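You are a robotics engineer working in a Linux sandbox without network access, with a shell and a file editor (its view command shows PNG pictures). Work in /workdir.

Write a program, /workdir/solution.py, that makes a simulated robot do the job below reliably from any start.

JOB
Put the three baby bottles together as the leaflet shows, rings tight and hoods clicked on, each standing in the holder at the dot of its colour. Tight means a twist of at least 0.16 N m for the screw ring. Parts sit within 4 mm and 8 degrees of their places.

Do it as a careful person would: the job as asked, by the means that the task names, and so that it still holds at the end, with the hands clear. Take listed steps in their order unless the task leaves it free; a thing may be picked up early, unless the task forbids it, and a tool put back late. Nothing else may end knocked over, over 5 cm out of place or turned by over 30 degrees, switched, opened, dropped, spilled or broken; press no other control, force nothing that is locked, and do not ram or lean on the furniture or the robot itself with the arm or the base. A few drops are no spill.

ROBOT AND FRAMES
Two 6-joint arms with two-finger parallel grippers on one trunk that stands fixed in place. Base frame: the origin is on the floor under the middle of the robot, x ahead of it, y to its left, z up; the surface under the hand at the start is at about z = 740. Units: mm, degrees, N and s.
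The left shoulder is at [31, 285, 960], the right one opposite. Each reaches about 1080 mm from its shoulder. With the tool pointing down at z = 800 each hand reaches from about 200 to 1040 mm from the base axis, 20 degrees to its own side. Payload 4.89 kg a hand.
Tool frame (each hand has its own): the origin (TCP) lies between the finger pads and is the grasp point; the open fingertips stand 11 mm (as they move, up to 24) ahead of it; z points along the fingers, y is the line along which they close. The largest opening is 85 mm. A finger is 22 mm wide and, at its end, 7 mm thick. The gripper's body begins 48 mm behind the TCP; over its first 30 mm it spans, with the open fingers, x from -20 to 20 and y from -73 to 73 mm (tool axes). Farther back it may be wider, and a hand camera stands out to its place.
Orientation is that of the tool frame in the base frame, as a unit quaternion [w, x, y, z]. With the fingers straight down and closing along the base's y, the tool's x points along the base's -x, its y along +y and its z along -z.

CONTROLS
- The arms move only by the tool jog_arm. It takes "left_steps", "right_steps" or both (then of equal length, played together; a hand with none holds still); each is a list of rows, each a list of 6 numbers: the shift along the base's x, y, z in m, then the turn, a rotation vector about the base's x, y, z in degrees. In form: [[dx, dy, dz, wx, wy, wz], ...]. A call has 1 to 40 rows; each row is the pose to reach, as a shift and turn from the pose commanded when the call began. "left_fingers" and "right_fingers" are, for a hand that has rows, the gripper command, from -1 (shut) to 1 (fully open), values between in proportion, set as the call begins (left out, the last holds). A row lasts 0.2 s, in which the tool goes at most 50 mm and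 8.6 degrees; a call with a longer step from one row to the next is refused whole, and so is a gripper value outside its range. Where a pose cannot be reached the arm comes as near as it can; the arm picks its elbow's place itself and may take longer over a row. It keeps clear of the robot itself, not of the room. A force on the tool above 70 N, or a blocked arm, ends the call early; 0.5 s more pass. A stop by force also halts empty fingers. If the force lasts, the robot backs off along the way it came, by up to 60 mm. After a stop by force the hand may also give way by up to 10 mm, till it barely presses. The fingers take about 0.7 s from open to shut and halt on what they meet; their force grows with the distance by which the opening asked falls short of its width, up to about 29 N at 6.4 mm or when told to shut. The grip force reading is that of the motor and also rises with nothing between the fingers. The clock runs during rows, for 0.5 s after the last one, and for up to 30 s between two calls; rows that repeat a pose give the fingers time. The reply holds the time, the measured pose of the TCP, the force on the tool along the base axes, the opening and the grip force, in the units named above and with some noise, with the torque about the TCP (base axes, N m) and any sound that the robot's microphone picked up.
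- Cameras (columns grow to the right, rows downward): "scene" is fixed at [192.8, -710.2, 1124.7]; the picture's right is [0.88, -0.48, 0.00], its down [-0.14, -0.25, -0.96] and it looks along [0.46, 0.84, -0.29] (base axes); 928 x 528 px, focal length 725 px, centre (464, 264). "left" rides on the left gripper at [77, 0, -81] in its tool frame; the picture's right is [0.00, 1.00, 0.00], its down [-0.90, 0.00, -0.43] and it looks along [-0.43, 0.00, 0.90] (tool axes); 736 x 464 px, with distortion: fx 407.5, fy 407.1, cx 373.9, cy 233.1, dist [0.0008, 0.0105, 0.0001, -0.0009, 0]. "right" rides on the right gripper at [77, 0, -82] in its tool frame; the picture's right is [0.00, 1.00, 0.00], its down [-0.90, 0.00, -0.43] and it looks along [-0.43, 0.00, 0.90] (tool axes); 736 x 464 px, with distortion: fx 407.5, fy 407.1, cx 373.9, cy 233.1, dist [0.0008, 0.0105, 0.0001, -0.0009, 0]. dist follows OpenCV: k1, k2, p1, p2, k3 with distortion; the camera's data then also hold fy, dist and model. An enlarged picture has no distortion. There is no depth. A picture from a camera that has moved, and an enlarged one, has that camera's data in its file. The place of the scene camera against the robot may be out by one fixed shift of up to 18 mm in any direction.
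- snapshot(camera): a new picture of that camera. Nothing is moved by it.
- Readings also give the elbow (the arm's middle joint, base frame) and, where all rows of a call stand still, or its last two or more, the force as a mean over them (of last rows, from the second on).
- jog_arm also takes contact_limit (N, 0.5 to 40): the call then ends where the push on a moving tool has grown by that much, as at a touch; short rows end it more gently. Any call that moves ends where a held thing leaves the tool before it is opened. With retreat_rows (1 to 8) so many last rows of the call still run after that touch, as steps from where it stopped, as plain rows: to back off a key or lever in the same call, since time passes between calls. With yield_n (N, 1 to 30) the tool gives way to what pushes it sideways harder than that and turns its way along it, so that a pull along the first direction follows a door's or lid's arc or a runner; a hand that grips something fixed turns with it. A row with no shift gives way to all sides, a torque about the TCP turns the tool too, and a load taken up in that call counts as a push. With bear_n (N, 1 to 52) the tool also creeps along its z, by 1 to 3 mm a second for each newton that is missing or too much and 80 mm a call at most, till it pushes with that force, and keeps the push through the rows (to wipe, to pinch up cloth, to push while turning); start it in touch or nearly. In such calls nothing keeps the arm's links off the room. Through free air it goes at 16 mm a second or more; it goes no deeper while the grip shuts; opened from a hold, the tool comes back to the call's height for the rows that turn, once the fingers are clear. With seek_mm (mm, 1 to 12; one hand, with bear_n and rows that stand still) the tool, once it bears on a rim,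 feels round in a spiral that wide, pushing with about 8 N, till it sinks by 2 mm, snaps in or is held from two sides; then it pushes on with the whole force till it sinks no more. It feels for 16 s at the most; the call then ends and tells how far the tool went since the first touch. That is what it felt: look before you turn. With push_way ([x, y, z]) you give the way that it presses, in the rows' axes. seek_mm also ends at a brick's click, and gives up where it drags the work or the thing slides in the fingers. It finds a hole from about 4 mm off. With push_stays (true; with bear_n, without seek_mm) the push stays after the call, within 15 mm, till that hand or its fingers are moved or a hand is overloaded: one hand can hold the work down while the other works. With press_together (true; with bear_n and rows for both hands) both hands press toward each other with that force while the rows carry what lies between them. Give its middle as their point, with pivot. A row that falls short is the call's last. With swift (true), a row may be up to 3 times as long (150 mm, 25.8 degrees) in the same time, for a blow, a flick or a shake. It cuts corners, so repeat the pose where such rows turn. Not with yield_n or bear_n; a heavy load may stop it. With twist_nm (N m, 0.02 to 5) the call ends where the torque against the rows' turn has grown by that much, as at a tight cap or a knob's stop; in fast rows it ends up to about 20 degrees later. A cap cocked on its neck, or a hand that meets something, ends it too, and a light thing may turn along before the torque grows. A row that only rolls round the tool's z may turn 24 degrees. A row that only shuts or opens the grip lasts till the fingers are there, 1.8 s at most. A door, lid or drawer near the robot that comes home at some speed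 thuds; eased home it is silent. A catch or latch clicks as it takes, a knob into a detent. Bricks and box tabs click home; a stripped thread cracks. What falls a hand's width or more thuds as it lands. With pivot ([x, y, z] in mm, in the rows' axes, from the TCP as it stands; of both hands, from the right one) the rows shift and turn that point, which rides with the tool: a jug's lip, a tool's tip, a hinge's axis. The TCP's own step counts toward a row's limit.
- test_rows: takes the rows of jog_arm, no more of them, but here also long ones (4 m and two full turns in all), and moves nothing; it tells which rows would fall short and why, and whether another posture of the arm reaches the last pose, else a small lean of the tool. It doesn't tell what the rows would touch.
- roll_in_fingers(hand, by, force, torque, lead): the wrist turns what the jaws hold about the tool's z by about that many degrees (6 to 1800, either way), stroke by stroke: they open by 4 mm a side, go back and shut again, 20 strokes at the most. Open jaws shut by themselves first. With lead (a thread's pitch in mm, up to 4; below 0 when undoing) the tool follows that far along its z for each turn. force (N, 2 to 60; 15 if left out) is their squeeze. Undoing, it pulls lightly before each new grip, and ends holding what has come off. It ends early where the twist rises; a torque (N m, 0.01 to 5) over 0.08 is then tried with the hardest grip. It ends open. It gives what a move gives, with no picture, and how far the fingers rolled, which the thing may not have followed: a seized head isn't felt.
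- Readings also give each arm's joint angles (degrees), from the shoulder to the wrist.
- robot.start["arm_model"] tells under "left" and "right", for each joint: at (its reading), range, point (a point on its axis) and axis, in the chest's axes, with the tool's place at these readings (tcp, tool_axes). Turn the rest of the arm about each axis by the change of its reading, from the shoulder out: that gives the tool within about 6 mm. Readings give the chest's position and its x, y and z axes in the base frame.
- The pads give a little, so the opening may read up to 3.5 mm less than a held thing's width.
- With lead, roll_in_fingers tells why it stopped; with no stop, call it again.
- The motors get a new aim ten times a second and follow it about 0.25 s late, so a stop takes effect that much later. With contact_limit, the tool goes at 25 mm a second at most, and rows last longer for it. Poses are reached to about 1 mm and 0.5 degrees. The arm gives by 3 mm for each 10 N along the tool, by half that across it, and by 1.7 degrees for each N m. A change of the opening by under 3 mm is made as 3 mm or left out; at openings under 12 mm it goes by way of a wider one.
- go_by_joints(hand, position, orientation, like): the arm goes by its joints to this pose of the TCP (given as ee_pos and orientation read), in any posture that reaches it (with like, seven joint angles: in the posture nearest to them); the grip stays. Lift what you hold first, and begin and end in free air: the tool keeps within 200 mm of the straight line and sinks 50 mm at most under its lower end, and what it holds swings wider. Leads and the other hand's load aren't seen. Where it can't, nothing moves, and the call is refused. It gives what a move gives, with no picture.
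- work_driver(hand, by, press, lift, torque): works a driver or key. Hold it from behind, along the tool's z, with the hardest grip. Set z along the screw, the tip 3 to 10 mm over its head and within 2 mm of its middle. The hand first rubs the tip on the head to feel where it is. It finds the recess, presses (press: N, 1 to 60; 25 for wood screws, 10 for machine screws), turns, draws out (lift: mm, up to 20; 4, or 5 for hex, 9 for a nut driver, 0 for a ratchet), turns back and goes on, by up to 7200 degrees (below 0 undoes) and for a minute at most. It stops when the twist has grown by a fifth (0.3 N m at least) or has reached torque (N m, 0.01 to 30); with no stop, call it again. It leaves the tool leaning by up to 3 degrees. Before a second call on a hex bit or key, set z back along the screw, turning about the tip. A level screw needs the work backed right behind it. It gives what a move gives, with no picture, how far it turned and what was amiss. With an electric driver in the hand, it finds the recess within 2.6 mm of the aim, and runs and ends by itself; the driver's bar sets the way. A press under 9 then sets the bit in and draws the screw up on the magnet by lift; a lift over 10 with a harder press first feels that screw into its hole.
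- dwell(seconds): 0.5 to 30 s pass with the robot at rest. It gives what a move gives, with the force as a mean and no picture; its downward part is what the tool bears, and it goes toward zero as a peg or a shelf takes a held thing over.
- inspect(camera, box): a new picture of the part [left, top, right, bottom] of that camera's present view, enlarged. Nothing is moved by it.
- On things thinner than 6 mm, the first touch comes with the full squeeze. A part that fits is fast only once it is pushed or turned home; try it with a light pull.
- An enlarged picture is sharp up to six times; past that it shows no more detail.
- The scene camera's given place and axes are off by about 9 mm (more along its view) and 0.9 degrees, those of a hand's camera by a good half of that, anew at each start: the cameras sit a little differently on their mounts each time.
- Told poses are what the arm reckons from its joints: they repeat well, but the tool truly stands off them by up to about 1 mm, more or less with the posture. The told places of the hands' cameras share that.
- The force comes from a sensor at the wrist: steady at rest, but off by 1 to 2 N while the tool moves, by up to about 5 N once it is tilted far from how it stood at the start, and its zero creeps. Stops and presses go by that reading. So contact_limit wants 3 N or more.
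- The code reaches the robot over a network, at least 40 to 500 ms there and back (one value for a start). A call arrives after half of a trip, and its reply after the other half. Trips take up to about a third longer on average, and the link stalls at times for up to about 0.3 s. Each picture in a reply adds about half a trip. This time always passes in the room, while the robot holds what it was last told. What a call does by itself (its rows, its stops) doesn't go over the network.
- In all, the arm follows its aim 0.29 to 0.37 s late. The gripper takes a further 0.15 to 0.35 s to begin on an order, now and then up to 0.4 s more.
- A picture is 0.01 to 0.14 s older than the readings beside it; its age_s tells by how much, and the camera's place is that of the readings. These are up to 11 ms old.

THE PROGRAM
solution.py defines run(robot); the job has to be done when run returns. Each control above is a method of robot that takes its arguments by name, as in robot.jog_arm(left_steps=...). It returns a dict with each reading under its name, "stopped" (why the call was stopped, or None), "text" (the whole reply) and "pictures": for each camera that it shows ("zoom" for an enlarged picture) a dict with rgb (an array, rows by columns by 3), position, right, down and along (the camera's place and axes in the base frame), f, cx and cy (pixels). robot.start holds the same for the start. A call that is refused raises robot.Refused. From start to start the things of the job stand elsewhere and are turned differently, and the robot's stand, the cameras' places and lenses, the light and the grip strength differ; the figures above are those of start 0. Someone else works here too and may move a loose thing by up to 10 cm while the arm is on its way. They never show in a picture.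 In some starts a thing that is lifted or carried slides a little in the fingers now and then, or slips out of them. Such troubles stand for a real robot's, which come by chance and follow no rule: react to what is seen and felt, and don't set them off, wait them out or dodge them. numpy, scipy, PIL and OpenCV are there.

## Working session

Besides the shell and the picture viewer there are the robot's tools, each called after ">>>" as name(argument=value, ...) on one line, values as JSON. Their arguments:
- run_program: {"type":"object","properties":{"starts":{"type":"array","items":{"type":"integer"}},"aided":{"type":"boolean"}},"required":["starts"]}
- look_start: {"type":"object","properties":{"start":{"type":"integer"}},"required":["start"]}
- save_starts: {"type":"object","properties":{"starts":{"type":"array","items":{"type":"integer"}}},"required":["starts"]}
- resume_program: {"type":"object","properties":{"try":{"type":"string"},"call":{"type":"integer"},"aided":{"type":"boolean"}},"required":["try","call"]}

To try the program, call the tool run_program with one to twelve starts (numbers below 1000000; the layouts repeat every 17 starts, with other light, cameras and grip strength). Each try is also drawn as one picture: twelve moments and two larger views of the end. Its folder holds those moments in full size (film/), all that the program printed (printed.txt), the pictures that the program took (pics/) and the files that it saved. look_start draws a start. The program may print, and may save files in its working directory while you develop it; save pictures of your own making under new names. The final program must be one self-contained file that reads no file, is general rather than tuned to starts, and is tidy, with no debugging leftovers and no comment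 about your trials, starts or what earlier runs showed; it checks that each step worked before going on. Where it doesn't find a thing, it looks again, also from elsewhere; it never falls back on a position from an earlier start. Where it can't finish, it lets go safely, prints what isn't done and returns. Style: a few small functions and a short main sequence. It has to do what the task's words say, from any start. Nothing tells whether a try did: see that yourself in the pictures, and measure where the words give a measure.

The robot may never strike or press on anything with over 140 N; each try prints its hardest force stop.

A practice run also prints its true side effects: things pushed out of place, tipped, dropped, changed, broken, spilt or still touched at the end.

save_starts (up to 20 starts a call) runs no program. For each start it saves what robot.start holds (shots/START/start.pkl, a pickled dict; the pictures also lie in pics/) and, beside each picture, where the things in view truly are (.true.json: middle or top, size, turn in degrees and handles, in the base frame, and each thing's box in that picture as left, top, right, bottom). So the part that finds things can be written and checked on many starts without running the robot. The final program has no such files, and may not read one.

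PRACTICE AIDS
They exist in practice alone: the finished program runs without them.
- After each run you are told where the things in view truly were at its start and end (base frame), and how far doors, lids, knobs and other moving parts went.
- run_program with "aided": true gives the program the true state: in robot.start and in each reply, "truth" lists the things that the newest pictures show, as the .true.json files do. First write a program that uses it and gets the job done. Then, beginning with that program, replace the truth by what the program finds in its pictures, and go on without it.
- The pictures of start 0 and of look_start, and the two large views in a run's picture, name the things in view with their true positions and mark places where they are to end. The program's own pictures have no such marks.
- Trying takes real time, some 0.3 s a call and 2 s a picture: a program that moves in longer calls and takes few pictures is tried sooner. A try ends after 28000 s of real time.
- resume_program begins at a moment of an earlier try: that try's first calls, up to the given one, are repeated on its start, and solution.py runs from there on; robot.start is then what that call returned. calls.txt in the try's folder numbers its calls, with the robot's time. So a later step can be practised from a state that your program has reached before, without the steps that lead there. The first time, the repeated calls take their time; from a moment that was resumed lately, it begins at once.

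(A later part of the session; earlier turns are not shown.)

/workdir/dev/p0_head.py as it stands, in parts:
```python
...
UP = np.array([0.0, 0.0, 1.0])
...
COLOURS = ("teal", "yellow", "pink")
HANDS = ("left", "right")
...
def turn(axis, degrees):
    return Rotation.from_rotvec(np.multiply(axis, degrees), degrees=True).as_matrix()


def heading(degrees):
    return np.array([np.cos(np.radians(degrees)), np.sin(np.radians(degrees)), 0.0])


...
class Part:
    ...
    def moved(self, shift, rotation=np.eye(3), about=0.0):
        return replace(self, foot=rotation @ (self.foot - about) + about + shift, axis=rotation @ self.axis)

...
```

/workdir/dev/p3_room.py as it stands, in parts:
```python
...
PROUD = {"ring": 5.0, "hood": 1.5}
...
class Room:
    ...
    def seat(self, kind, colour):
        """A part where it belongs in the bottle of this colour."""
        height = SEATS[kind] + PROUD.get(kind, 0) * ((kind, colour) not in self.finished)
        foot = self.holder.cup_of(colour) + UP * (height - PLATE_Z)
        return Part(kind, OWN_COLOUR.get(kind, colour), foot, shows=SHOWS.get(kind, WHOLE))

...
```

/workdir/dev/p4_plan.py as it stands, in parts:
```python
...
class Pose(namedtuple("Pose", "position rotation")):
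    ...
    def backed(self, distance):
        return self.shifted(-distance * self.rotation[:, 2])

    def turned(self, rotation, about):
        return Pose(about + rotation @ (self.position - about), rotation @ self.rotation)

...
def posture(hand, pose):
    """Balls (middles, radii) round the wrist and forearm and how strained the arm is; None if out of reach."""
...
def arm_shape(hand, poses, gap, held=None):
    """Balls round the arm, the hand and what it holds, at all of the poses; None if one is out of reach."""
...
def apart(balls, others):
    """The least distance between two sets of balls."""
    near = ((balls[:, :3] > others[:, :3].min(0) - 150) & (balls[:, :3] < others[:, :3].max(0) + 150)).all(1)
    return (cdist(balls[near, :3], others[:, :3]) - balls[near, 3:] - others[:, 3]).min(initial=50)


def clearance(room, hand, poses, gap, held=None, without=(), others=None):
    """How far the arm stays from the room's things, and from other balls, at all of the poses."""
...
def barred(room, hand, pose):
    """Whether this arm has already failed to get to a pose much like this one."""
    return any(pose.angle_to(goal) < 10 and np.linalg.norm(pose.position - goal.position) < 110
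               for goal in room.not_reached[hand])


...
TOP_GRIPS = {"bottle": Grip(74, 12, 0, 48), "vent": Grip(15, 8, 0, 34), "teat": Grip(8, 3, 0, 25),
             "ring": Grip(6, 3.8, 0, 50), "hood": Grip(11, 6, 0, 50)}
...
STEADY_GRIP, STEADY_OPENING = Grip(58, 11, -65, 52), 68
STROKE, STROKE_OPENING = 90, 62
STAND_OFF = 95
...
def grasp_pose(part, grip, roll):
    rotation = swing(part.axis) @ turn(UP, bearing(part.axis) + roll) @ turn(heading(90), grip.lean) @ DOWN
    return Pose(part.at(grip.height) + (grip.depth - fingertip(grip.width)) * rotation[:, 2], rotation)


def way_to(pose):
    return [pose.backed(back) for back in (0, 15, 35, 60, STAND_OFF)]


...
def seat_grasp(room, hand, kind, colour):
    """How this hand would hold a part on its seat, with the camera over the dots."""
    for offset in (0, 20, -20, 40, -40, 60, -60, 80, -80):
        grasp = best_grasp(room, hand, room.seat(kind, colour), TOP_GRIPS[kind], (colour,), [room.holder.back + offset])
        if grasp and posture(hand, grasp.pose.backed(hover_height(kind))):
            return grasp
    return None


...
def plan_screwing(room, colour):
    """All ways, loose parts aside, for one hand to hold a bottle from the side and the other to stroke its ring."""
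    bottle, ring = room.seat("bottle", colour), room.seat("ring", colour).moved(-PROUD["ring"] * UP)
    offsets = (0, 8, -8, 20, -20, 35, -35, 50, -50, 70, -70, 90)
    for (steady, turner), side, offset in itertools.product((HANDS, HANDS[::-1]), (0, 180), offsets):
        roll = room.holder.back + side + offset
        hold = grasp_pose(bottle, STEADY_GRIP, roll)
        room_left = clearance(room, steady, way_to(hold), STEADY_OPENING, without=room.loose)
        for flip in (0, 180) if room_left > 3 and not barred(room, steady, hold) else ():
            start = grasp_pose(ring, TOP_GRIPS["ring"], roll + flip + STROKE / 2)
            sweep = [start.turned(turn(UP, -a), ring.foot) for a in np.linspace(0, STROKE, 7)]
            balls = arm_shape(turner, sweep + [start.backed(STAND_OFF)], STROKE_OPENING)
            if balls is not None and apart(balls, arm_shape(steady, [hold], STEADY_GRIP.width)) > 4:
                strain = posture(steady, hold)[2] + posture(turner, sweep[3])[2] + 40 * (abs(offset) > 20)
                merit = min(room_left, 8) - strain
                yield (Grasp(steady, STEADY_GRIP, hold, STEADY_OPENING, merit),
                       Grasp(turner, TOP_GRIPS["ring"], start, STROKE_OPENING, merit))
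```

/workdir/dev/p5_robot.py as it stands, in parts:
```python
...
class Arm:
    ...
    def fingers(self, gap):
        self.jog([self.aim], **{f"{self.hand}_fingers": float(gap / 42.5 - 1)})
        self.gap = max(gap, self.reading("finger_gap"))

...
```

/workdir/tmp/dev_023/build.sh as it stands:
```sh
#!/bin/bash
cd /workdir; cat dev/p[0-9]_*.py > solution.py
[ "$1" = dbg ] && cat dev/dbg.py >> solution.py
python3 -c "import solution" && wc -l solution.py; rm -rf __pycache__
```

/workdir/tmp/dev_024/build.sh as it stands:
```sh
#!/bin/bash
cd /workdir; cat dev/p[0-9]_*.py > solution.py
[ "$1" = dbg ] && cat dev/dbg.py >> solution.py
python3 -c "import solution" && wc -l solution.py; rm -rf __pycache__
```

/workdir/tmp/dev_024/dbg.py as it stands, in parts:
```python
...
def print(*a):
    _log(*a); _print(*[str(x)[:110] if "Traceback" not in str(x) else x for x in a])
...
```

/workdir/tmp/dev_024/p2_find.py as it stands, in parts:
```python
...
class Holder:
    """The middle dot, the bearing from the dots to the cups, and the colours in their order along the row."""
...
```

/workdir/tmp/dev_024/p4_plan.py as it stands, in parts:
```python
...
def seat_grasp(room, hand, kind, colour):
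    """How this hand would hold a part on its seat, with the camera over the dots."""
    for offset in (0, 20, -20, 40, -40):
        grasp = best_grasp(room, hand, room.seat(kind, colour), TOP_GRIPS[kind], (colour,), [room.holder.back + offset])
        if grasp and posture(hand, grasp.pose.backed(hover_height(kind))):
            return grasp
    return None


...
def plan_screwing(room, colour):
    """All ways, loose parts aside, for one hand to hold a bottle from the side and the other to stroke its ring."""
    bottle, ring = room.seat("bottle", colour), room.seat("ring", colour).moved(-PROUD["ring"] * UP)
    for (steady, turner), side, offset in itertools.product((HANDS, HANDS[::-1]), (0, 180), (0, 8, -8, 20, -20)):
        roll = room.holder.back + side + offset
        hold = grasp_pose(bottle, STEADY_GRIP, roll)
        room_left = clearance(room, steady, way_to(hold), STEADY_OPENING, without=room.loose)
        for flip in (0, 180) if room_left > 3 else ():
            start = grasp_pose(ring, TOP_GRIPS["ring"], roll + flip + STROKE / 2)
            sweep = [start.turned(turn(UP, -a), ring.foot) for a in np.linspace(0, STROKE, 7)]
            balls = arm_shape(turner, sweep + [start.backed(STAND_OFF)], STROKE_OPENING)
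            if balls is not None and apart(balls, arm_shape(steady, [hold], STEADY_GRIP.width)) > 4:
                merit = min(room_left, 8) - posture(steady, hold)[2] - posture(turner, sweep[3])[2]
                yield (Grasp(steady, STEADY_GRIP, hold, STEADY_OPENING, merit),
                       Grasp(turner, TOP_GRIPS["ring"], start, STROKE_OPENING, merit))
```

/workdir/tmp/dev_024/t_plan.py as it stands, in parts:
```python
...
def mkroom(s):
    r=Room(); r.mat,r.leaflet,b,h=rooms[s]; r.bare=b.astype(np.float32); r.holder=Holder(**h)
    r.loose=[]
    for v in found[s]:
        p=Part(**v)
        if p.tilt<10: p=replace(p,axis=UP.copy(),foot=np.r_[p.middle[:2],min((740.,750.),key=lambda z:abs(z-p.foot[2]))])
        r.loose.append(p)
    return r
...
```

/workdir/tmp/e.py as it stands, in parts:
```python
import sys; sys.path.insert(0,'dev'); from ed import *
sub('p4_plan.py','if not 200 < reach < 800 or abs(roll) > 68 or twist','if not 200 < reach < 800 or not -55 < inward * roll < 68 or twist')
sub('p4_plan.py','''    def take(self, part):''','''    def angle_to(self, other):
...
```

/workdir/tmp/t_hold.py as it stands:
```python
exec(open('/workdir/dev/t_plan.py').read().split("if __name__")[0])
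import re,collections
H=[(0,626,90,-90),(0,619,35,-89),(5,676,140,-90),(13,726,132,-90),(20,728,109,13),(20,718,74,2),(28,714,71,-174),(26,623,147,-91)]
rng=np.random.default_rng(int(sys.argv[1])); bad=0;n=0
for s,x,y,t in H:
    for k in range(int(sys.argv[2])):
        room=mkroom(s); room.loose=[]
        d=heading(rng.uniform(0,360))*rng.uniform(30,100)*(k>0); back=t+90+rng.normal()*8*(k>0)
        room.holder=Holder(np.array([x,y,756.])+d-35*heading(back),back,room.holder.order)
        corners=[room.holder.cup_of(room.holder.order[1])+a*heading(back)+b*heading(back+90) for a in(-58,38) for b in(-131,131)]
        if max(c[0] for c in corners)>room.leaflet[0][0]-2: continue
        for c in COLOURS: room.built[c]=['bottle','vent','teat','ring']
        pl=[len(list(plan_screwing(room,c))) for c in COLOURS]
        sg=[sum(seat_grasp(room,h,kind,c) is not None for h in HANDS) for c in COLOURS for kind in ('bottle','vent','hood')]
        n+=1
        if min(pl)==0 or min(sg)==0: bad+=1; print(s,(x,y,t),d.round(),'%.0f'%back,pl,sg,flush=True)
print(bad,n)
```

```bash
cd /workdir; cat > tmp/t_h2.py <<'E'
exec(open('/workdir/dev/t_plan.py').read().split("if __name__")[0])
def setup(s,x,y,back):
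    room=mkroom(s); room.loose=[]; room.holder=Holder(np.array([x,y,756.])-35*heading(back),back,room.holder.order)
    for c in COLOURS: room.built[c]=['bottle','vent','teat','ring']
    return room
for a,colour in (((5,671,199,-18),'teal'),((13,784,189,-7),'teal'),((20,728,144,118),'pink'),((28,742,25,-92),'teal')):
    room=setup(*a); bottle, ring = room.seat("bottle", colour), room.seat("ring", colour).moved(-PROUD["ring"] * UP)
    print(a,bottle.foot,room.leaflet[0])
    for (steady, turner) in (HANDS, HANDS[::-1]):
        out=[]
        for roll in range(-180,180,10):
            hold = grasp_pose(bottle, STEADY_GRIP, room.holder.back+roll)
            rl = clearance(room, steady, way_to(hold), STEADY_OPENING)
            if rl>-10:
                r=[]
                for flip in (0,180):
                    start = grasp_pose(ring, TOP_GRIPS["ring"], room.holder.back+roll + flip + STROKE / 2)
                    sweep = [start.turned(turn(UP, -a), ring.foot) for a in np.linspace(0, STROKE, 7)]
                    balls = arm_shape(turner, sweep + [start.backed(STAND_OFF)], STROKE_OPENING)
                    r.append('x' if balls is None else '%.0f'%apart(balls, arm_shape(steady, [hold], STEADY_GRIP.width)))
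                out.append('%d:%.0f(%s)'%(roll,rl,','.join(r)))
        print('  ',steady,*out)
E
python3 tmp/t_h2.py
```

```text
(5, 671, 199, -18) [707.09 277.7  756.  ] [886. 141. 740.]
   left -90:8(x,x) -80:8(x,x) -70:8(x,x) -60:8(x,x) -50:8(x,x) -40:8(x,x) -30:8(x,x) -20:8(x,x) -10:8(x,x) 0:8(x,x) 10:5(x,x) 20:-6(x,x)
   right 10:5(9,x) 20:-6(9,x)
(13, 784, 189, -7) [804.41 273.14 756.  ] [931. 153. 740.]
   left -100:8(x,x) -90:8(x,x) -80:8(x,x) -70:8(x,x) -60:8(x,x) -50:8(x,x) -40:8(x,x) -30:8(x,x) -20:8(x,x) -10:8(x,x) 0:8(x,x) 10:5(x,x) 20:-6(x,x)
   right 20:-6(9,x)
(20, 728, 144, 118) [799.24 193.2  756.  ] [891. 201. 740.]
   left -180:8(x,x) -170:5(x,x) -160:-6(x,x) 130:8(x,x) 140:8(x,x) 150:8(x,x) 160:8(x,x) 170:8(x,x)
   right -20:-6(9,9) -10:5(9,9)
(28, 742, 25, -92) [827.6  12.  756. ] [887. 142. 740.]
   left -10:8(x,x) 0:8(x,x) 10:5(x,x) 20:-6(x,x)
   right -170:-3(x,x) -160:8(x,x)
```

```bash
cd /workdir; python3 - <<'E'
import sys; sys.path.insert(0,'dev'); from ed import *
sub('p4_plan.py','for offset in (0, 20, -20, 40, -40, 60, -60, 80, -80):','for offset in (0, 20, -20, 40, -40):')
sub('p4_plan.py','offsets = (0, 8, -8, 20, -20, 35, -35, 50, -50, 70, -70, 90)','offsets = (0, 8, -8, 11, -11, 20, -20)')
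sub('p4_plan.py','''                strain = posture(steady, hold)[2] + posture(turner, sweep[3])[2] + 40 * (abs(offset) > 20)
                merit = min(room_left, 8) - strain
''','''                merit = min(room_left, 8) - posture(steady, hold)[2] - posture(turner, sweep[3])[2]
''')
E
timeout 500 python3 tmp/t_hold.py 1 14; awk 'length>120{print FILENAME": "FNR": "length}' dev/p*.py
bash dev/build.sh dbg
```

```text
13 (726, 132, -90) [58. 57.  0.] -7 [0, 4, 6] [1, 1, 1, 1, 1, 1, 1, 1, 1]
1 94
1787 solution.py
```

>>> run_program(starts=[173,175,187,189,190,191,193,195,197,198,201,202], aided=true)

```text
start 173: the program ran to its end; ended at 1721 s after 886 calls; force stops 0; side effects: none; picture: runs/029_start173/film.png
truly, at the start (base frame, mm): bottle holder middle [728.0, 109.0, 767.0], turned 13.0 degrees; baby bottle middle [835.0, -62.0, 805.0], turned 4.0 degrees; vent insert middle [585.0, 312.0, 760.0], turned 119.0 degrees; bottle teat middle [641.0, -9.0, 768.0], turned 60.0 degrees; baby bottle middle [953.0, 471.0, 766.0], turned 99.0 degrees; vent insert middle [549.0, 169.0, 760.0], turned 132.0 degrees; bottle teat middle [649.0, -80.0, 768.0], turned 172.0 degrees; baby bottle middle [836.0, -171.0, 805.0], turned -62.0 degrees; vent insert middle [778.0, 441.0, 760.0], turned 45.0 degrees; bottle teat middle [564.0, -21.0, 768.0], turned 164.0 degrees; screw ring middle [676.0, 295.0, 759.0], turned -3.0 degrees; bottle hood middle [729.0, -84.0, 772.0], turned -114.0 degrees; screw ring middle [679.0, -202.0, 759.0], turned -166.0 degrees; bottle hood middle [828.0, 325.0, 772.0], turned 39.0 degrees; screw ring middle [672.0, 451.0, 759.0], turned -159.0 degrees; bottle hood middle [775.0, 230.0, 772.0],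 turned 92.0 degrees
truly, at the end (base frame, mm): bottle holder middle [730.0, 112.0, 767.0], turned 13.0 degrees; baby bottle middle [643.0, 100.0, 811.0], turned 92.0 degrees; baby bottle middle [728.0, 120.0, 811.0], turned -88.0 degrees; baby bottle middle [812.0, 141.0, 811.0], turned 56.0 degrees; screw ring middle [643.0, 100.0, 865.0], turned -74.0 degrees; bottle hood middle [643.0, 100.0, 888.0], turned -27.0 degrees; screw ring middle [728.0, 120.0, 865.0], turned 98.0 degrees; bottle hood middle [728.0, 120.0, 888.0], turned 148.0 degrees; screw ring middle [812.0, 141.0, 865.0], turned 117.0 degrees; bottle hood middle [812.0, 141.0, 888.0], turned -151.0 degrees; enamel tray middle [565.0, -655.0, 754.0], turned -90.0 degrees
The yellow bottle, at its bottle: the left arm was stopped in row 17 (left hand): the arm was blocked (forearm
All three bottles are put together.

start 175: the program ran to its end; ended at 1968 s after 977 calls; force stops 0; side effects: none; picture: runs/029_start175/film.png
truly, at the start (base frame, mm): bottle holder middle [676.0, 140.0, 767.0], turned -90.0 degrees; baby bottle middle [784.0, -38.0, 805.0], turned 14.0 degrees; vent insert middle [561.0, 239.0, 760.0], turned 162.0 degrees; bottle teat middle [597.0, 1.0, 768.0], turned -86.0 degrees; baby bottle middle [944.0, 378.0, 766.0], turned 92.0 degrees; vent insert middle [528.0, 455.0, 755.0], turned 11.0 degrees; bottle teat middle [616.0, -150.0, 768.0], turned -128.0 degrees; baby bottle middle [772.0, -182.0, 805.0], turned 87.0 degrees; vent insert middle [563.0, 326.0, 760.0], turned -177.0 degrees; bottle teat middle [568.0, -221.0, 764.0], turned -7.0 degrees; screw ring middle [687.0, 350.0, 759.0], turned -169.0 degrees; bottle hood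 middle [695.0, -60.0, 772.0], turned -90.0 degrees; screw ring middle [660.0, -217.0, 757.0], turned 6.0 degrees; bottle hood middle [805.0, 369.0, 772.0], turned -91.0 degrees; screw ring middle [676.0, 482.0, 759.0], turned -9.0 degrees; bottle hood middle [835.0, 230.0, 772.0], turned -123.0 degrees
truly, at the end (base frame, mm): bottle holder middle [728.0, 125.0, 767.0], turned -91.0 degrees; baby bottle middle [739.0, 211.0, 811.0], turned 42.0 degrees; baby bottle middle [737.0, 124.0, 811.0], turned 66.0 degrees; baby bottle middle [736.0, 39.0, 811.0], turned 70.0 degrees; screw ring middle [739.0, 211.0, 865.0], turned 14.0 degrees; bottle hood middle [739.0, 211.0, 888.0], turned -32.0 degrees; screw ring middle [737.0, 124.0, 865.0], turned -108.0 degrees; bottle hood middle [737.0, 124.0, 888.0], turned -93.0 degrees; screw ring middle [736.0, 39.0, 865.0], turned 162.0 degrees; bottle hood middle [736.0, 39.0, 888.0], turned -96.0 degrees; enamel tray middle [565.0, -655.0, 754.0], turned -90.0 degrees
The teal bottle, at its bottle: the holder is not where it was; looking again.
All three bottles are put together.

start 187: the program ran to its end; ended at 1790 s after 953 calls; force stops 0; side effects: none; picture: runs/029_start187/film.png
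truly, at the start (base frame, mm): bottle holder middle [626.0, 90.0, 767.0], turned -90.0 degrees; baby bottle middle [770.0, -86.0, 805.0], turned -132.0 degrees; vent insert middle [756.0, 453.0, 750.0], turned -101.0 degrees; bottle teat middle [479.0, -213.0, 764.0], turned 156.0 degrees; baby bottle middle [902.0, 424.0, 766.0], turned -90.0 degrees; vent insert middle [477.0, 364.0, 755.0], turned -49.0 degrees; bottle teat middle [524.0, -3.0, 768.0], turned -111.0 degrees; baby bottle middle [783.0, -192.0, 805.0], turned -153.0 degrees; vent insert middle [523.0, 183.0, 760.0], turned 25.0 degrees; bottle teat middle [710.0, -273.0, 764.0], turned -101.0 degrees; screw ring middle [672.0, 305.0, 759.0], turned -52.0 degrees; bottle hood middle [663.0, -91.0, 772.0], turned 25.0 degrees; screw ring middle [595.0, -195.0, 759.0], turned 28.0 degrees; bottle hood middle [745.0, 290.0, 772.0], turned -90.0 degrees; screw ring middle [652.0, 394.0, 759.0], turned -104.0 degrees; bottle hood middle [755.0, 170.0, 772.0], turned 81.0 degrees
truly, at the end (base frame, mm): bottle holder middle [626.0, 93.0, 767.0], turned -90.0 degrees; baby bottle middle [636.0, 180.0, 811.0], turned -147.0 degrees; baby bottle middle [635.0, 94.0, 811.0], turned -84.0 degrees; baby bottle middle [636.0, 8.0, 811.0], turned 177.0 degrees; screw ring middle [636.0, 180.0, 865.0], turned 134.0 degrees; bottle hood middle [637.0, 180.0, 888.0], turned -43.0 degrees; screw ring middle [635.0, 94.0, 865.0], turned -156.0 degrees; bottle hood middle [635.0, 94.0, 888.0], turned -93.0 degrees; screw ring middle [636.0, 8.0, 865.0], turned 66.0 degrees; bottle hood middle [636.0, 8.0, 888.0], turned 127.0 degrees; enamel tray middle [515.0, -705.0, 754.0], turned -90.0 degrees
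The pink bottle, at its bottle: the right arm was stopped in row 6 (right hand): the held thing left the tool;
All three bottles are put together.

start 189: the program ran to its end; ended at 1730 s after 941 calls; force stops 0; side effects: none; picture: runs/029_start189/film.png
truly, at the start (base frame, mm): bottle holder middle [626.0, 140.0, 767.0], turned -90.0 degrees; baby bottle middle [781.0, -28.0, 805.0], turned -132.0 degrees; vent insert middle [479.0, 434.0, 755.0], turned 115.0 degrees; bottle teat middle [484.0, -208.0, 764.0], turned -55.0 degrees; baby bottle middle [728.0, 487.0, 805.0], turned 98.0 degrees; vent insert middle [527.0, 119.0, 760.0], turned 38.0 degrees; bottle teat middle [537.0, -47.0, 768.0], turned -25.0 degrees; baby bottle middle [779.0, -117.0, 805.0], turned 151.0 degrees; vent insert middle [518.0, 277.0, 760.0], turned -128.0 degrees; bottle teat middle [554.0, -225.0, 763.0], turned 18.0 degrees; screw ring middle [683.0, 326.0, 759.0], turned 144.0 degrees; bottle hood middle [694.0, -81.0, 772.0], turned 105.0 degrees; screw ring middle [620.0, -166.0, 759.0], turned 163.0 degrees; bottle hood middle [772.0, 317.0, 772.0], turned -172.0 degrees; screw ring middle [617.0, 427.0, 759.0], turned -113.0 degrees; bottle hood middle [736.0, 224.0, 772.0], turned -4.0 degrees
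truly, at the end (base frame, mm): bottle holder middle [626.0, 142.0, 767.0], turned -90.0 degrees; baby bottle middle [636.0, 228.0, 811.0], turned -87.0 degrees; baby bottle middle [634.0, 142.0, 811.0], turned 78.0 degrees; baby bottle middle [635.0, 55.0, 811.0], turned 79.0 degrees; screw ring middle [636.0, 228.0, 865.0], turned -38.0 degrees; bottle hood middle [636.0, 228.0, 888.0], turned 135.0 degrees; screw ring middle [634.0, 142.0, 865.0], turned -32.0 degrees; bottle hood middle [634.0, 142.0, 888.0], turned -165.0 degrees; screw ring middle [635.0, 55.0, 865.0], turned 57.0 degrees; bottle hood middle [635.0, 55.0, 888.0], turned 45.0 degrees; enamel tray middle [515.0, -655.0, 754.0], turned -90.0 degrees
The pink bottle, at its bottle: the right arm was stopped in row 4 (right hand): the held thing left the tool;
The yellow bottle, at its vent: the left arm was stopped in row 5 (left hand): the held thing left the tool; t
All three bottles are put together.

start 190: the program ran to its end; ended at 2198 s after 970 calls; force stops 0; side effects: none; picture: runs/029_start190/film.png
truly, at the start (base frame, mm): bottle holder middle [728.0, 109.0, 767.0], turned 13.0 degrees; baby bottle middle [835.0, -62.0, 805.0], turned 4.0 degrees; vent insert middle [585.0, 312.0, 760.0], turned 119.0 degrees; bottle teat middle [641.0, -9.0, 768.0], turned 60.0 degrees; baby bottle middle [953.0, 471.0, 766.0], turned 99.0 degrees; vent insert middle [549.0, 169.0, 760.0], turned 132.0 degrees; bottle teat middle [649.0, -80.0, 768.0], turned 172.0 degrees; baby bottle middle [836.0, -171.0, 805.0], turned -62.0 degrees; vent insert middle [778.0, 441.0, 760.0], turned 45.0 degrees; bottle teat middle [564.0, -21.0, 768.0], turned 164.0 degrees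; screw ring middle [676.0, 295.0, 759.0], turned -3.0 degrees; bottle hood middle [729.0, -84.0, 772.0], turned -114.0 degrees; screw ring middle [679.0, -202.0, 759.0], turned -166.0 degrees; bottle hood middle [828.0, 325.0, 772.0], turned 39.0 degrees; screw ring middle [672.0, 451.0, 759.0], turned -159.0 degrees; bottle hood middle [775.0, 230.0, 772.0], turned 92.0 degrees
truly, at the end (base frame, mm): bottle holder middle [730.0, 111.0, 767.0], turned 13.0 degrees; baby bottle middle [644.0, 100.0, 811.0], turned 90.0 degrees; baby bottle middle [729.0, 120.0, 811.0], turned 70.0 degrees; baby bottle middle [812.0, 140.0, 811.0], turned 56.0 degrees; screw ring middle [644.0, 100.0, 865.0], turned -80.0 degrees; bottle hood middle [644.0, 100.0, 888.0], turned -29.0 degrees; screw ring middle [729.0, 120.0, 865.0], turned 99.0 degrees; bottle hood middle [729.0, 120.0, 888.0], turned 148.0 degrees; screw ring middle [812.0, 140.0, 865.0], turned 115.0 degrees; bottle hood middle [812.0, 140.0, 888.0], turned -151.0 degrees; enamel tray middle [565.0, -655.0, 754.0], turned -90.0 degrees
The yellow bottle, at its bottle: the fingers missed the yellow bottle; looking again.
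The yellow bottle, at its bottle: the right arm was stopped in row 10 (right hand): the held thing left the to
The pink bottle, at its teat: the left arm was stopped in row 6 (left hand): the held thing left the tool; the
All three bottles are put together.

start 191: the program ran to its end; ended at 1618 s after 881 calls; force stops 0; side effects: none; picture: runs/029_start191/film.png
truly, at the start (base frame, mm): bottle holder middle [718.0, 74.0, 767.0], turned 2.0 degrees; baby bottle middle [823.0, -44.0, 805.0], turned -135.0 degrees; vent insert middle [702.0, 504.0, 750.0], turned -150.0 degrees; bottle teat middle [584.0, -130.0, 768.0], turned 125.0 degrees; baby bottle middle [814.0, 457.0, 805.0], turned 108.0 degrees; vent insert middle [590.0, 502.0, 755.0], turned 69.0 degrees; bottle teat middle [550.0, -202.0, 768.0], turned -171.0 degrees; baby bottle middle [818.0, -196.0, 805.0], turned -40.0 degrees; vent insert middle [592.0, 208.0, 760.0], turned -3.0 degrees; bottle teat middle [726.0, -136.0, 768.0], turned -77.0 degrees; screw ring middle [736.0, 325.0, 759.0], turned 151.0 degrees; bottle hood middle [695.0, -60.0, 772.0], turned -90.0 degrees; screw ring middle [688.0, -223.0, 756.0], turned 79.0 degrees; bottle hood middle [824.0, 322.0, 772.0], turned 148.0 degrees; screw ring middle [695.0, 430.0, 759.0], turned -90.0 degrees; bottle hood middle [827.0, 205.0, 772.0], turned 178.0 degrees
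truly, at the end (base frame, mm): bottle holder middle [721.0, 73.0, 767.0], turned 2.0 degrees; baby bottle middle [635.0, 80.0, 811.0], turned -60.0 degrees; baby bottle middle [722.0, 82.0, 811.0], turned -176.0 degrees; baby bottle middle [807.0, 86.0, 811.0], turned 79.0 degrees; screw ring middle [635.0, 80.0, 865.0], turned 80.0 degrees; bottle hood middle [635.0, 80.0, 888.0], turned -12.0 degrees; screw ring middle [722.0, 82.0, 865.0], turned -65.0 degrees; bottle hood middle [722.0, 82.0, 888.0], turned -122.0 degrees; screw ring middle [807.0, 86.0, 865.0], turned 173.0 degrees; bottle hood middle [807.0, 86.0, 888.0], turned -98.0 degrees; enamel tray middle [565.0, -655.0, 754.0], turned -90.0 degrees
The pink bottle, at its hood: the fingers missed the pink hood; looking again.
All three bottles are put together.

start 193: the program ran to its end; ended at 1788 s after 898 calls; force stops 0; side effects: none; picture: runs/029_start193/film.png
truly, at the start (base frame, mm): bottle holder middle [626.0, 90.0, 767.0], turned -90.0 degrees; baby bottle middle [785.0, -5.0, 805.0], turned 56.0 degrees; vent insert middle [619.0, 460.0, 755.0], turned 26.0 degrees; bottle teat middle [498.0, 214.0, 768.0], turned 180.0 degrees; baby bottle middle [780.0, 420.0, 805.0], turned -115.0 degrees; vent insert middle [539.0, 117.0, 760.0], turned 41.0 degrees; bottle teat middle [479.0, -82.0, 764.0], turned 21.0 degrees; baby bottle middle [783.0, -146.0, 805.0], turned 20.0 degrees; vent insert middle [714.0, 388.0, 760.0], turned -3.0 degrees; bottle teat middle [817.0, -217.0, 763.0], turned 148.0 degrees; screw ring middle [645.0, 290.0, 759.0], turned -90.0 degrees; bottle hood middle [620.0, -113.0, 772.0], turned 93.0 degrees; screw ring middle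 [626.0, -199.0, 759.0], turned 139.0 degrees; bottle hood middle [779.0, 290.0, 772.0], turned -142.0 degrees; screw ring middle [628.0, 362.0, 759.0], turned -68.0 degrees; bottle hood middle [759.0, 122.0, 772.0], turned 131.0 degrees
truly, at the end (base frame, mm): bottle holder middle [627.0, 90.0, 767.0], turned -90.0 degrees; baby bottle middle [637.0, 177.0, 811.0], turned 42.0 degrees; baby bottle middle [636.0, 90.0, 811.0], turned -132.0 degrees; baby bottle middle [636.0, 3.0, 811.0], turned 76.0 degrees; screw ring middle [637.0, 177.0, 865.0], turned 111.0 degrees; bottle hood middle [637.0, 177.0, 888.0], turned 74.0 degrees; screw ring middle [636.0, 90.0, 865.0], turned -52.0 degrees; bottle hood middle [636.0, 90.0, 888.0], turned -135.0 degrees; screw ring middle [636.0, 3.0, 865.0], turned 98.0 degrees; bottle hood middle [636.0, 3.0, 888.0], turned 165.0 degrees; cross handle middle [515.0, 695.0, 748.0], turned -70.0 degrees; enamel tray middle [515.0, -705.0, 754.0], turned -90.0 degrees; valve shroud middle [600.0, 685.0, 757.0], turned -90.0 degrees
The pink bottle, at its bottle: the right arm was stopped in row 12 (right hand): the held thing left the tool
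All three bottles are put together.

start 195: the program ran to its end; ended at 1415 s after 775 calls; force stops 0; side effects: none; picture: runs/029_start195/film.png
truly, at the start (base frame, mm): bottle holder middle [677.0, 151.0, 767.0], turned -92.0 degrees; baby bottle middle [767.0, -32.0, 805.0], turned -98.0 degrees; vent insert middle [633.0, 441.0, 760.0], turned -130.0 degrees; bottle teat middle [609.0, -87.0, 768.0], turned -146.0 degrees; baby bottle middle [825.0, 473.0, 805.0], turned 52.0 degrees; vent insert middle [562.0, 99.0, 760.0], turned -99.0 degrees; bottle teat middle [550.0, -212.0, 763.0], turned 133.0 degrees; baby bottle middle [801.0, -129.0, 805.0], turned -43.0 degrees; vent insert middle [596.0, 383.0, 760.0], turned 132.0 degrees; bottle teat middle [538.0, -97.0, 768.0], turned -158.0 degrees; screw ring middle [722.0, 333.0, 759.0], turned -115.0 degrees; bottle hood middle [688.0, -49.0, 772.0], turned -92.0 degrees; screw ring middle [614.0, -167.0, 759.0], turned 178.0 degrees; bottle hood middle [804.0, 346.0, 772.0], turned -92.0 degrees; screw ring middle [741.0, 462.0, 759.0], turned -123.0 degrees; bottle hood middle [789.0, 185.0, 772.0], turned 83.0 degrees
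truly, at the end (base frame, mm): bottle holder middle [680.0, 149.0, 767.0], turned -92.0 degrees; baby bottle middle [692.0, 234.0, 811.0], turned -72.0 degrees; baby bottle middle [690.0, 148.0, 811.0], turned 35.0 degrees; baby bottle middle [687.0, 62.0, 811.0], turned -62.0 degrees; screw ring middle [692.0, 234.0, 865.0], turned 50.0 degrees; bottle hood middle [692.0, 234.0, 888.0], turned -65.0 degrees; screw ring middle [690.0, 148.0, 865.0], turned -8.0 degrees; bottle hood middle [690.0, 148.0, 888.0], turned -96.0 degrees; screw ring middle [687.0, 62.0, 865.0], turned 48.0 degrees; bottle hood middle [687.0, 62.0, 888.0], turned 18.0 degrees; enamel tray middle [565.0, -655.0, 754.0], turned -90.0 degrees
All three bottles are put together.

start 197: the program ran to its end; ended at 1656 s after 798 calls; force stops 0; side effects: none; picture: runs/029_start197/film.png
truly, at the start (base frame, mm): bottle holder middle [729.0, 75.0, 767.0], turned -87.0 degrees; baby bottle middle [856.0, -43.0, 805.0], turned -73.0 degrees; vent insert middle [662.0, 387.0, 760.0], turned 40.0 degrees; bottle teat middle [588.0, -114.0, 764.0], turned -102.0 degrees; baby bottle middle [841.0, 427.0, 805.0], turned -71.0 degrees; vent insert middle [646.0, 59.0, 760.0], turned 59.0 degrees; bottle teat middle [650.0, -32.0, 768.0], turned -6.0 degrees; baby bottle middle [882.0, -172.0, 805.0], turned 171.0 degrees; vent insert middle [624.0, 282.0, 760.0], turned -154.0 degrees; bottle teat middle [698.0, -272.0, 768.0], turned 108.0 degrees; screw ring middle [739.0, 276.0, 759.0], turned -87.0 degrees; bottle hood middle [749.0, -94.0, 772.0], turned -2.0 degrees; screw ring middle [776.0, -256.0, 759.0], turned -37.0 degrees; bottle hood middle [820.0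, 257.0, 772.0], turned -178.0 degrees; screw ring middle [747.0, 422.0, 759.0], turned -60.0 degrees; bottle hood middle [835.0, 173.0, 772.0], turned -23.0 degrees
truly, at the end (base frame, mm): bottle holder middle [730.0, 74.0, 767.0], turned -87.0 degrees; baby bottle middle [735.0, 160.0, 811.0], turned -43.0 degrees; baby bottle middle [739.0, 75.0, 811.0], turned -84.0 degrees; baby bottle middle [743.0, -12.0, 811.0], turned 159.0 degrees; screw ring middle [735.0, 160.0, 865.0], turned 99.0 degrees; bottle hood middle [735.0, 160.0, 888.0], turned 48.0 degrees; screw ring middle [739.0, 75.0, 865.0], turned 151.0 degrees; bottle hood middle [739.0, 75.0, 888.0], turned -175.0 degrees; screw ring middle [743.0, -12.0, 865.0], turned 112.0 degrees; bottle hood middle [743.0, -12.0, 888.0], turned 13.0 degrees; enamel tray middle [615.0, -705.0, 754.0], turned -90.0 degrees
All three bottles are put together.

start 198: the program ran to its end; ended at 2009 s after 873 calls; force stops 0; side effects: none; picture: runs/029_start198/film.png
truly, at the start (base frame, mm): bottle holder middle [714.0, 71.0, 767.0], turned -174.0 degrees; baby bottle middle [772.0, -64.0, 805.0], turned -64.0 degrees; vent insert middle [568.0, 191.0, 760.0], turned -69.0 degrees; bottle teat middle [864.0, -185.0, 763.0], turned 142.0 degrees; baby bottle middle [831.0, 430.0, 805.0], turned -93.0 degrees; vent insert middle [528.0, 394.0, 755.0], turned -65.0 degrees; bottle teat middle [541.0, 60.0, 768.0], turned 175.0 degrees; baby bottle middle [740.0, -205.0, 805.0], turned 64.0 degrees; vent insert middle [670.0, 230.0, 760.0], turned -65.0 degrees; bottle teat middle [565.0, -152.0, 768.0], turned 101.0 degrees; screw ring middle [695.0, 300.0, 759.0],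 turned -91.0 degrees; bottle hood middle [675.0, -39.0, 772.0], turned -56.0 degrees; screw ring middle [659.0, -217.0, 757.0], turned 74.0 degrees; bottle hood middle [795.0, 340.0, 772.0], turned -90.0 degrees; screw ring middle [716.0, 443.0, 759.0], turned -22.0 degrees; bottle hood middle [840.0, 262.0, 772.0], turned -104.0 degrees
truly, at the end (base frame, mm): bottle holder middle [715.0, 70.0, 767.0], turned -174.0 degrees; baby bottle middle [801.0, 71.0, 811.0], turned -120.0 degrees; baby bottle middle [716.0, 61.0, 811.0], turned 168.0 degrees; baby bottle middle [631.0, 51.0, 811.0], turned -22.0 degrees; screw ring middle [802.0, 71.0, 865.0], turned 7.0 degrees; bottle hood middle [802.0, 71.0, 888.0], turned -127.0 degrees; screw ring middle [716.0, 61.0, 865.0], turned 169.0 degrees; bottle hood middle [716.0, 61.0, 888.0], turned -171.0 degrees; screw ring middle [631.0, 51.0, 865.0], turned 54.0 degrees; bottle hood middle [631.0, 51.0, 888.0], turned 170.0 degrees; enamel tray middle [565.0, -655.0, 754.0], turned -90.0 degrees
The yellow bottle, at its ring: the fingers missed the yellow ring; looking again.
All three bottles are put together.

start 201: the program ran to its end; ended at 1596 s after 865 calls; force stops 0; side effects: none; picture: runs/029_start201/film.png
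truly, at the start (base frame, mm): bottle holder middle [676.0, 40.0, 767.0], turned -90.0 degrees; baby bottle middle [790.0, -121.0, 805.0], turned -136.0 degrees; vent insert middle [558.0, 37.0, 760.0], turned 138.0 degrees; bottle teat middle [712.0, -263.0, 768.0], turned 92.0 degrees; baby bottle middle [805.0, 359.0, 805.0], turned 5.0 degrees; vent insert middle [576.0, 414.0, 755.0], turned 0.0 degrees; bottle teat middle [523.0, -289.0, 763.0], turned -82.0 degrees; baby bottle middle [821.0, -293.0, 805.0], turned 37.0 degrees; vent insert middle [579.0, 182.0, 760.0], turned 43.0 degrees; bottle teat middle [548.0, -96.0, 768.0], turned 49.0 degrees; screw ring middle [673.0, 242.0, 759.0], turned -17.0 degrees; bottle hood middle [681.0, -181.0, 772.0], turned -64.0 degrees; screw ring middle [656.0, -267.0, 759.0], turned 176.0 degrees; bottle hood middle [795.0, 240.0, 772.0], turned -90.0 degrees; screw ring middle [721.0, 345.0, 759.0], turned 56.0 degrees; bottle hood middle [839.0, 57.0, 772.0], turned 103.0 degrees
truly, at the end (base frame, mm): bottle holder middle [677.0, 38.0, 767.0], turned -90.0 degrees; baby bottle middle [687.0, 124.0, 811.0], turned -150.0 degrees; baby bottle middle [686.0, 36.0, 811.0], turned 3.0 degrees; baby bottle middle [686.0, -50.0, 811.0], turned 36.0 degrees; screw ring middle [687.0, 124.0, 865.0], turned 171.0 degrees; bottle hood middle [687.0, 124.0, 888.0], turned -75.0 degrees; screw ring middle [686.0, 36.0, 865.0], turned 0.0 degrees; bottle hood middle [686.0, 36.0, 888.0], turned -91.0 degrees; screw ring middle [686.0, -50.0, 865.0], turned -118.0 degrees; bottle hood middle [686.0, -50.0, 888.0], turned 116.0 degrees
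The pink bottle, at its ring: the fingers missed the pink ring; looking again.
All three bottles are put together.

start 202: the program ran to its end; ended at 1617 s after 830 calls; force stops 0; side effects: none; picture: runs/029_start202/film.png
truly, at the start (base frame, mm): bottle holder middle [621.0, 86.0, 767.0], turned -88.0 degrees; baby bottle middle [773.0, -84.0, 805.0], turned -50.0 degrees; vent insert middle [480.0, 419.0, 760.0], turned -31.0 degrees; bottle teat middle [786.0, -270.0, 764.0], turned 157.0 degrees; baby bottle middle [774.0, 437.0, 805.0], turned -164.0 degrees; vent insert middle [564.0, 320.0, 760.0], turned -89.0 degrees; bottle teat middle [476.0, -107.0, 763.0], turned 75.0 degrees; baby bottle middle [738.0, -179.0, 805.0], turned -141.0 degrees; vent insert middle [512.0, -5.0, 760.0], turned -179.0 degrees; bottle teat middle [584.0, -125.0, 768.0], turned -48.0 degrees; screw ring middle [633.0, 286.0, 759.0], turned -88.0 degrees; bottle hood middle [658.0, -90.0, 772.0], turned -162.0 degrees; screw ring middle [659.0, -223.0, 759.0], turned -173.0 degrees; bottle hood middle [715.0, 318.0, 772.0], turned 162.0 degrees; screw ring middle [693.0, 429.0, 759.0], turned 127.0 degrees; bottle hood middle [737.0, 215.0, 772.0], turned -165.0 degrees
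truly, at the end (base frame, mm): bottle holder middle [623.0, 85.0, 767.0], turned -88.0 degrees; baby bottle middle [628.0, 171.0, 811.0], turned -63.0 degrees; baby bottle middle [633.0, 85.0, 811.0], turned -174.0 degrees; baby bottle middle [636.0, -2.0, 811.0], turned -155.0 degrees; screw ring middle [628.0, 171.0, 865.0], turned 100.0 degrees; bottle hood middle [628.0, 171.0, 888.0], turned 138.0 degrees; screw ring middle [633.0, 85.0, 865.0], turned 16.0 degrees; bottle hood middle [633.0, 85.0, 888.0], turned 168.0 degrees; screw ring middle [636.0, -2.0, 865.0], turned -61.0 degrees; bottle hood middle [636.0, -2.0, 888.0], turned -161.0 degrees; cross handle middle [515.0, 695.0, 748.0], turned -70.0 degrees; enamel tray middle [515.0, -705.0, 754.0], turned -90.0 degrees; valve shroud middle [600.0, 685.0, 757.0], turned -90.0 degrees
The pink bottle, at its teat: the right arm was stopped in row 6 (right hand): the held thing left the tool; t
All three bottles are put together.
```

```bash
cd /workdir; cp -r dev tmp/dev_029; grep -n -B12 -A3 "was blocked" runs/029_start173/log.txt | head -24 | cut -c1-330
```

```text
63- 157  277.4   = put_down <yellow bottle [719.3 539.5 765.7] t90 s0.00 [err [ 7.2 -6.7  0.7] true tilt 90]> 
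64- 157  277.4   examine  <yellow bottle [719.3 539.5 765.7] t90 s0.00 [err [ 7.2 -6.7  0.7] true tilt 90]>
65- 165  290.4      study <yellow bottle [710.8 547.6 765.9] t90 s0.97 [err [ 0.3 -0.2  0.6] true tilt 90]> snug 0.55
66- 165  290.4   = examine <yellow bottle [710.8 547.6 765.9] t90 s0.97 [err [ 0.3 -0.2  0.6] true tilt 90]> 
67- 165  290.4   plan_move  <yellow bottle [710.8 547.6 765.9] t90 s0.97 [err [ 0.3 -0.2  0.6] true tilt 90]> 
68- 165  290.4   = plan_move (<left h38 lean65 op70 m-5 tilt29> <left h38 lean65 op70 m-5 tilt65> <yellow bottle [623.1 216.5 750. ] t0 s0.00 [err [-18.9 117.5  -6. ] true tilt 0]>) 
69- 165  290.4   take  <yellow bottle [710.8 547.6 765.9] t90 s0.97 [err [ 0.3 -0.2  0.6] true tilt 90]> <left h38 lean65 op70 m-5 tilt29>
70- 169  304.1      seen <yellow bottle [710.5 547.1 765.9] t90 s0.73 [err [-0.  -0.7  0.6] true tilt 90]> snug 0.42 shift [-0.3 -0.5  0. ] 
71- 172  312.1      approach left [742.6 573.8 773.3] short None off [-0.  -0.1  0. ] F [-1.4  0.2 -0.3]
72- 173  314.4      fingers left 0 -> 51.8 40.3 F [-2.   0.1  2.3]
73- 175  317.9   = take left 
74- 175  317.9   put_down left <left h38 lean65 op70 m-5 tilt65> <yellow bottle [623.1 216.5 750. ] t0 s0.00 [err [-18.9 117.5  -6. ] true tilt 0]>
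75: 182  341.1      * stopped in row 17 (left hand): the arm was blocked (forearm on something outside); the commanded pose is now t [] [616.3 221.2 804.3] F [ 0.6  0.4 -1.4]
76: 182  341.1    !! put_down the left arm was stopped in row 17 (left hand): the arm was blocked (forearm on something outside); the commanded pose is now the measured one
77: 182  341.1   !! do_step the left arm was stopped in row 17 (left hand): the arm was blocked (forearm on something outside); the commanded pose is now the measured one
78: 182  341.1  The yellow bottle, at its bottle: the left arm was stopped in row 17 (left hand): the arm was blocked (forearm on something outside); the commanded pose is now the measured one; looking again.
79- 182  341.1  clear_hands 
80- 182  341.1   put_away  left
81- 203  379.1    put_down left <left h38 lean65 op70 m-6 tilt65> <yellow bottle [598.2 576.2 740. ] t0 s0.00 [err [ 184.2  126.2 -263. ] true tilt 65]>
```

```bash
cd /workdir; cat > tmp/slips.py <<'E'
import re,glob,sys
for f in sorted(glob.glob('/workdir/runs/021_start*/log.txt')+glob.glob('/workdir/runs/024_start*/log.txt')+glob.glob('/workdir/runs/029_start*/log.txt')):
    n=0
    for l in open(f):
        m=re.search(r'^ *(\d+) +([\d.]+) +take +<(.*?) \[(.*?)\].*<(\w+ h\S+ lean\S+)',l)
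        if m: tk=m
        m=re.search(r'^ *(\d+) +([\d.]+) +fingers \w+ 0 -> (\S+) (\S+)',l)
        if m: fg=m; n+=1
        m=re.search(r'^ *(\d+) +([\d.]+) +\* .*left the tool.*\[\] \[(.*?)\]',l)
        if m: print(f.split('/')[3],'grasp#',n,tk.group(3),'['+tk.group(4)+']',tk.group(5),'gap',fg.group(3),'F',fg.group(4),'dt %.1f'%(float(m.group(2))-float(fg.group(2))),'at',m.group(3))
E
python3 tmp/slips.py
```

```text
021_start131 grasp# 5 pink bottle [805.1  -7.5 750. ] right h74 lean0 gap 47.3 F 25.4 dt 9.1 at 686.5  51.6 887.8
024_start171 grasp# 4 pink bottle [ 674.5 -213.6  775.6] right h72 lean-65 gap 50.0 F 33.9 dt 3.4 at  790.7 -214.1  869.8
024_start173 grasp# 1 teal bottle [835.1 -61.  750. ] right h74 lean0 gap 47.9 F 40.8 dt 17.1 at 641.3 100.5 872.6
029_start187 grasp# 5 pink bottle [ 781.7 -190.6  750. ] right h74 lean0 gap 48.8 F 26.0 dt 12.8 at 635.4   4.3 904.6
029_start189 grasp# 7 vent [517.9 277.7 750. ] left h15 lean0 gap 33.7 F 28.3 dt 3.0 at 517.5 278.2 860.2
029_start190 grasp# 15 teat [564.1 -21.  750. ] left h8 lean0 gap 16.8 F 41.0 dt 3.8 at 564.2 -21.4 874. 
```

```bash
cd /workdir; sed -i 's/left the tool.\*\\\[\\\] \\\[/left the tool.*\\] \\[/; s/(\.\*?)\\\].,l)$/(.*?)\\] F'"'"',l)/' tmp/slips.py; grep -n "left the tool" tmp/slips.py; python3 tmp/slips.py; cat dev/p0_head.py dev/p1_vision.py dev/p2_find.py dev/p3_room.py dev/p4_plan.py > solution.py; cat >> solution.py <<'E'

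def run(robot):
    s=robot.start
    print("\n".join(l for l in s["text"].splitlines() if any(k in l for k in ("block","ee_pos","joint","orient","elbow"))))
    p=Pose(np.array(s["left_ee_pos"]),Rotation.from_quat(np.roll(s["left_orientation"], -1)).as_matrix())
    print(p.rotation.round(2)); m,r,_=posture("left",p); print(np.c_[m,r].round())
    robot.snapshot(camera="scene")
E
```

```text
9:        m=re.search(r'^ *(\d+) +([\d.]+) +\* .*left the tool.*\] \[(.*?)\] F',l)
021_start117 grasp# 9 teat [ 534.1 -105.4  750. ] right h8 lean0 gap 16.8 F 41.7 dt 4.8 at  534.2 -105.2  909.5
021_start126 grasp# 5 pink bottle [800.3 -10.6 750. ] right h74 lean0 gap 47.2 F 31.2 dt 6.4 at 682.9  52.9 988.6
021_start131 grasp# 5 pink bottle [805.1  -7.5 750. ] right h74 lean0 gap 47.3 F 25.4 dt 9.1 at 686.5  51.6 887.8
024_start171 grasp# 4 pink bottle [ 674.5 -213.6  775.6] right h72 lean-65 gap 50.0 F 33.9 dt 3.4 at  790.7 -214.1  869.8
024_start171 grasp# 11 teat [ 484.8 -251.5  749.1] left h8 lean0 gap 17.7 F 33.4 dt 6.8 at  457.6 -228.2  912.5
024_start173 grasp# 1 teal bottle [835.1 -61.  750. ] right h74 lean0 gap 47.9 F 40.8 dt 17.1 at 641.3 100.5 872.6
024_start182 grasp# 1 teal bottle [830.8 -29.4 750. ] right h72 lean-20 gap 49.2 F 24.6 dt 7.2 at 799.   63.5 960.8
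029_start187 grasp# 5 pink bottle [ 781.7 -190.6  750. ] right h74 lean0 gap 48.8 F 26.0 dt 12.8 at 635.4   4.3 904.6
029_start189 grasp# 3 pink bottle [ 780.6 -116.4  750. ] right h74 lean0 gap 47.3 F 28.9 dt 5.0 at  781.3 -116.2  963.3
029_start189 grasp# 7 vent [517.9 277.7 750. ] left h15 lean0 gap 33.7 F 28.3 dt 3.0 at 517.5 278.2 860.2
029_start190 grasp# 4 yellow bottle [807.7  -4.1 750. ] right h74 lean0 gap 48.4 F 40.5 dt 9.1 at 748.6  86.5 982.3
029_start190 grasp# 15 teat [564.1 -21.  750. ] left h8 lean0 gap 16.8 F 41.0 dt 3.8 at 564.2 -21.4 874. 
029_start193 grasp# 3 pink bottle [ 781.8 -144.8  750. ] right h74 lean0 gap 48.8 F 32.6 dt 8.5 at 662.5 -23.2 984.4
029_start202 grasp# 11 teat [752.4 -37.8 750. ] right h8 lean0 gap 17.6 F 37.1 dt 3.6 at 752.3 -37.6 873.9
```

>>> resume_program(try="029_start173", call=182)

```text
start 173: the program ran to its end; ended at 342 s after 1 calls; force stops 0; side effects: baby bottle1 is still touched; picture: runs/030_start173/film.png
truly, at the start (base frame, mm): bottle holder middle [728.0, 109.0, 767.0], turned 13.0 degrees; baby bottle middle [835.0, -62.0, 805.0], turned 4.0 degrees; vent insert middle [585.0, 312.0, 760.0], turned 119.0 degrees; bottle teat middle [641.0, -9.0, 768.0], turned 60.0 degrees; baby bottle middle [953.0, 471.0, 766.0], turned 99.0 degrees; vent insert middle [549.0, 169.0, 760.0], turned 132.0 degrees; bottle teat middle [649.0, -80.0, 768.0], turned 172.0 degrees; baby bottle middle [836.0, -171.0, 805.0], turned -62.0 degrees; vent insert middle [778.0, 441.0, 760.0], turned 45.0 degrees; bottle teat middle [564.0, -21.0, 768.0], turned 164.0 degrees; screw ring middle [676.0, 295.0, 759.0], turned -3.0 degrees; bottle hood middle [729.0, -84.0, 772.0], turned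 -114.0 degrees; screw ring middle [679.0, -202.0, 759.0], turned -166.0 degrees; bottle hood middle [828.0, 325.0, 772.0], turned 39.0 degrees; screw ring middle [672.0, 451.0, 759.0], turned -159.0 degrees; bottle hood middle [775.0, 230.0, 772.0], turned 92.0 degrees
truly, at the end (base frame, mm): bottle holder middle [728.0, 109.0, 767.0], turned 13.0 degrees; baby bottle middle [642.0, 99.0, 811.0], turned 92.0 degrees; vent insert middle [585.0, 312.0, 760.0], turned 119.0 degrees; bottle teat middle [641.0, -9.0, 768.0], turned 60.0 degrees; baby bottle middle [624.0, 217.0, 818.0], turned 30.0 degrees; vent insert middle [549.0, 169.0, 760.0], turned 132.0 degrees; bottle teat middle [649.0, -80.0, 768.0], turned 172.0 degrees; baby bottle middle [836.0, -171.0, 805.0], turned -62.0 degrees; vent insert middle [778.0, 441.0, 760.0], turned 45.0 degrees; bottle teat middle [564.0, -21.0, 768.0], turned 164.0 degrees; screw ring middle [676.0, 295.0, 759.0], turned -3.0 degrees; bottle hood middle [729.0, -84.0, 772.0], turned -114.0 degrees; screw ring middle [679.0, -202.0, 759.0], turned -166.0 degrees; bottle hood middle [828.0, 325.0, 772.0], turned 39.0 degrees; screw ring middle [672.0, 451.0, 759.0], turned -159.0 degrees; bottle hood middle [775.0, 230.0, 772.0], turned 92.0 degrees
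left_ee_pos: [616.7, 221.0, 804.0]
left_orientation: [0.138, 0.815, -0.217, 0.519]
left_joint angles: [-7.1, 54.0, 0.0, 132.1, 245.9, 57.0, 162.4]
left_elbow: [402.0, 454.9, 1209.9]
right_ee_pos: [429.4, -449.6, 1059.5]
right_orientation: [0.0, -0.001, 1.0, 0.002]
right_joint angles: [-25.8, -19.5, 0.0, 118.1, 98.6, 89.9, -26.0]
right_elbow: [-63.9, -352.0, 1361.1]
left joints allow a turn about the tool's z of: [330.0, -10.0]
stopped in row 17 (left hand): the arm was blocked (forearm on something outside); the commanded pose is now the measured one
[[ 0.37 -0.5   0.79]
 [-0.21 -0.87 -0.45]
 [ 0.91 -0.   -0.42]]
[[ 401.  462. 1210.   55.]
 [ 394.  461. 1145.   50.]
 [ 388.  460. 1080.   50.]
 [ 381.  459. 1015.   50.]
 [ 374.  459.  950.   50.]
 [ 367.  458.  885.   50.]
 [ 360.  457.  820.   56.]
 [ 368.  390.  820.   50.]
 [ 376.  324.  820.   56.]
 [ 401.  327.  863.   45.]
 [ 426.  330.  906.   56.]
 [ 470.  305.  883.   48.]]
```

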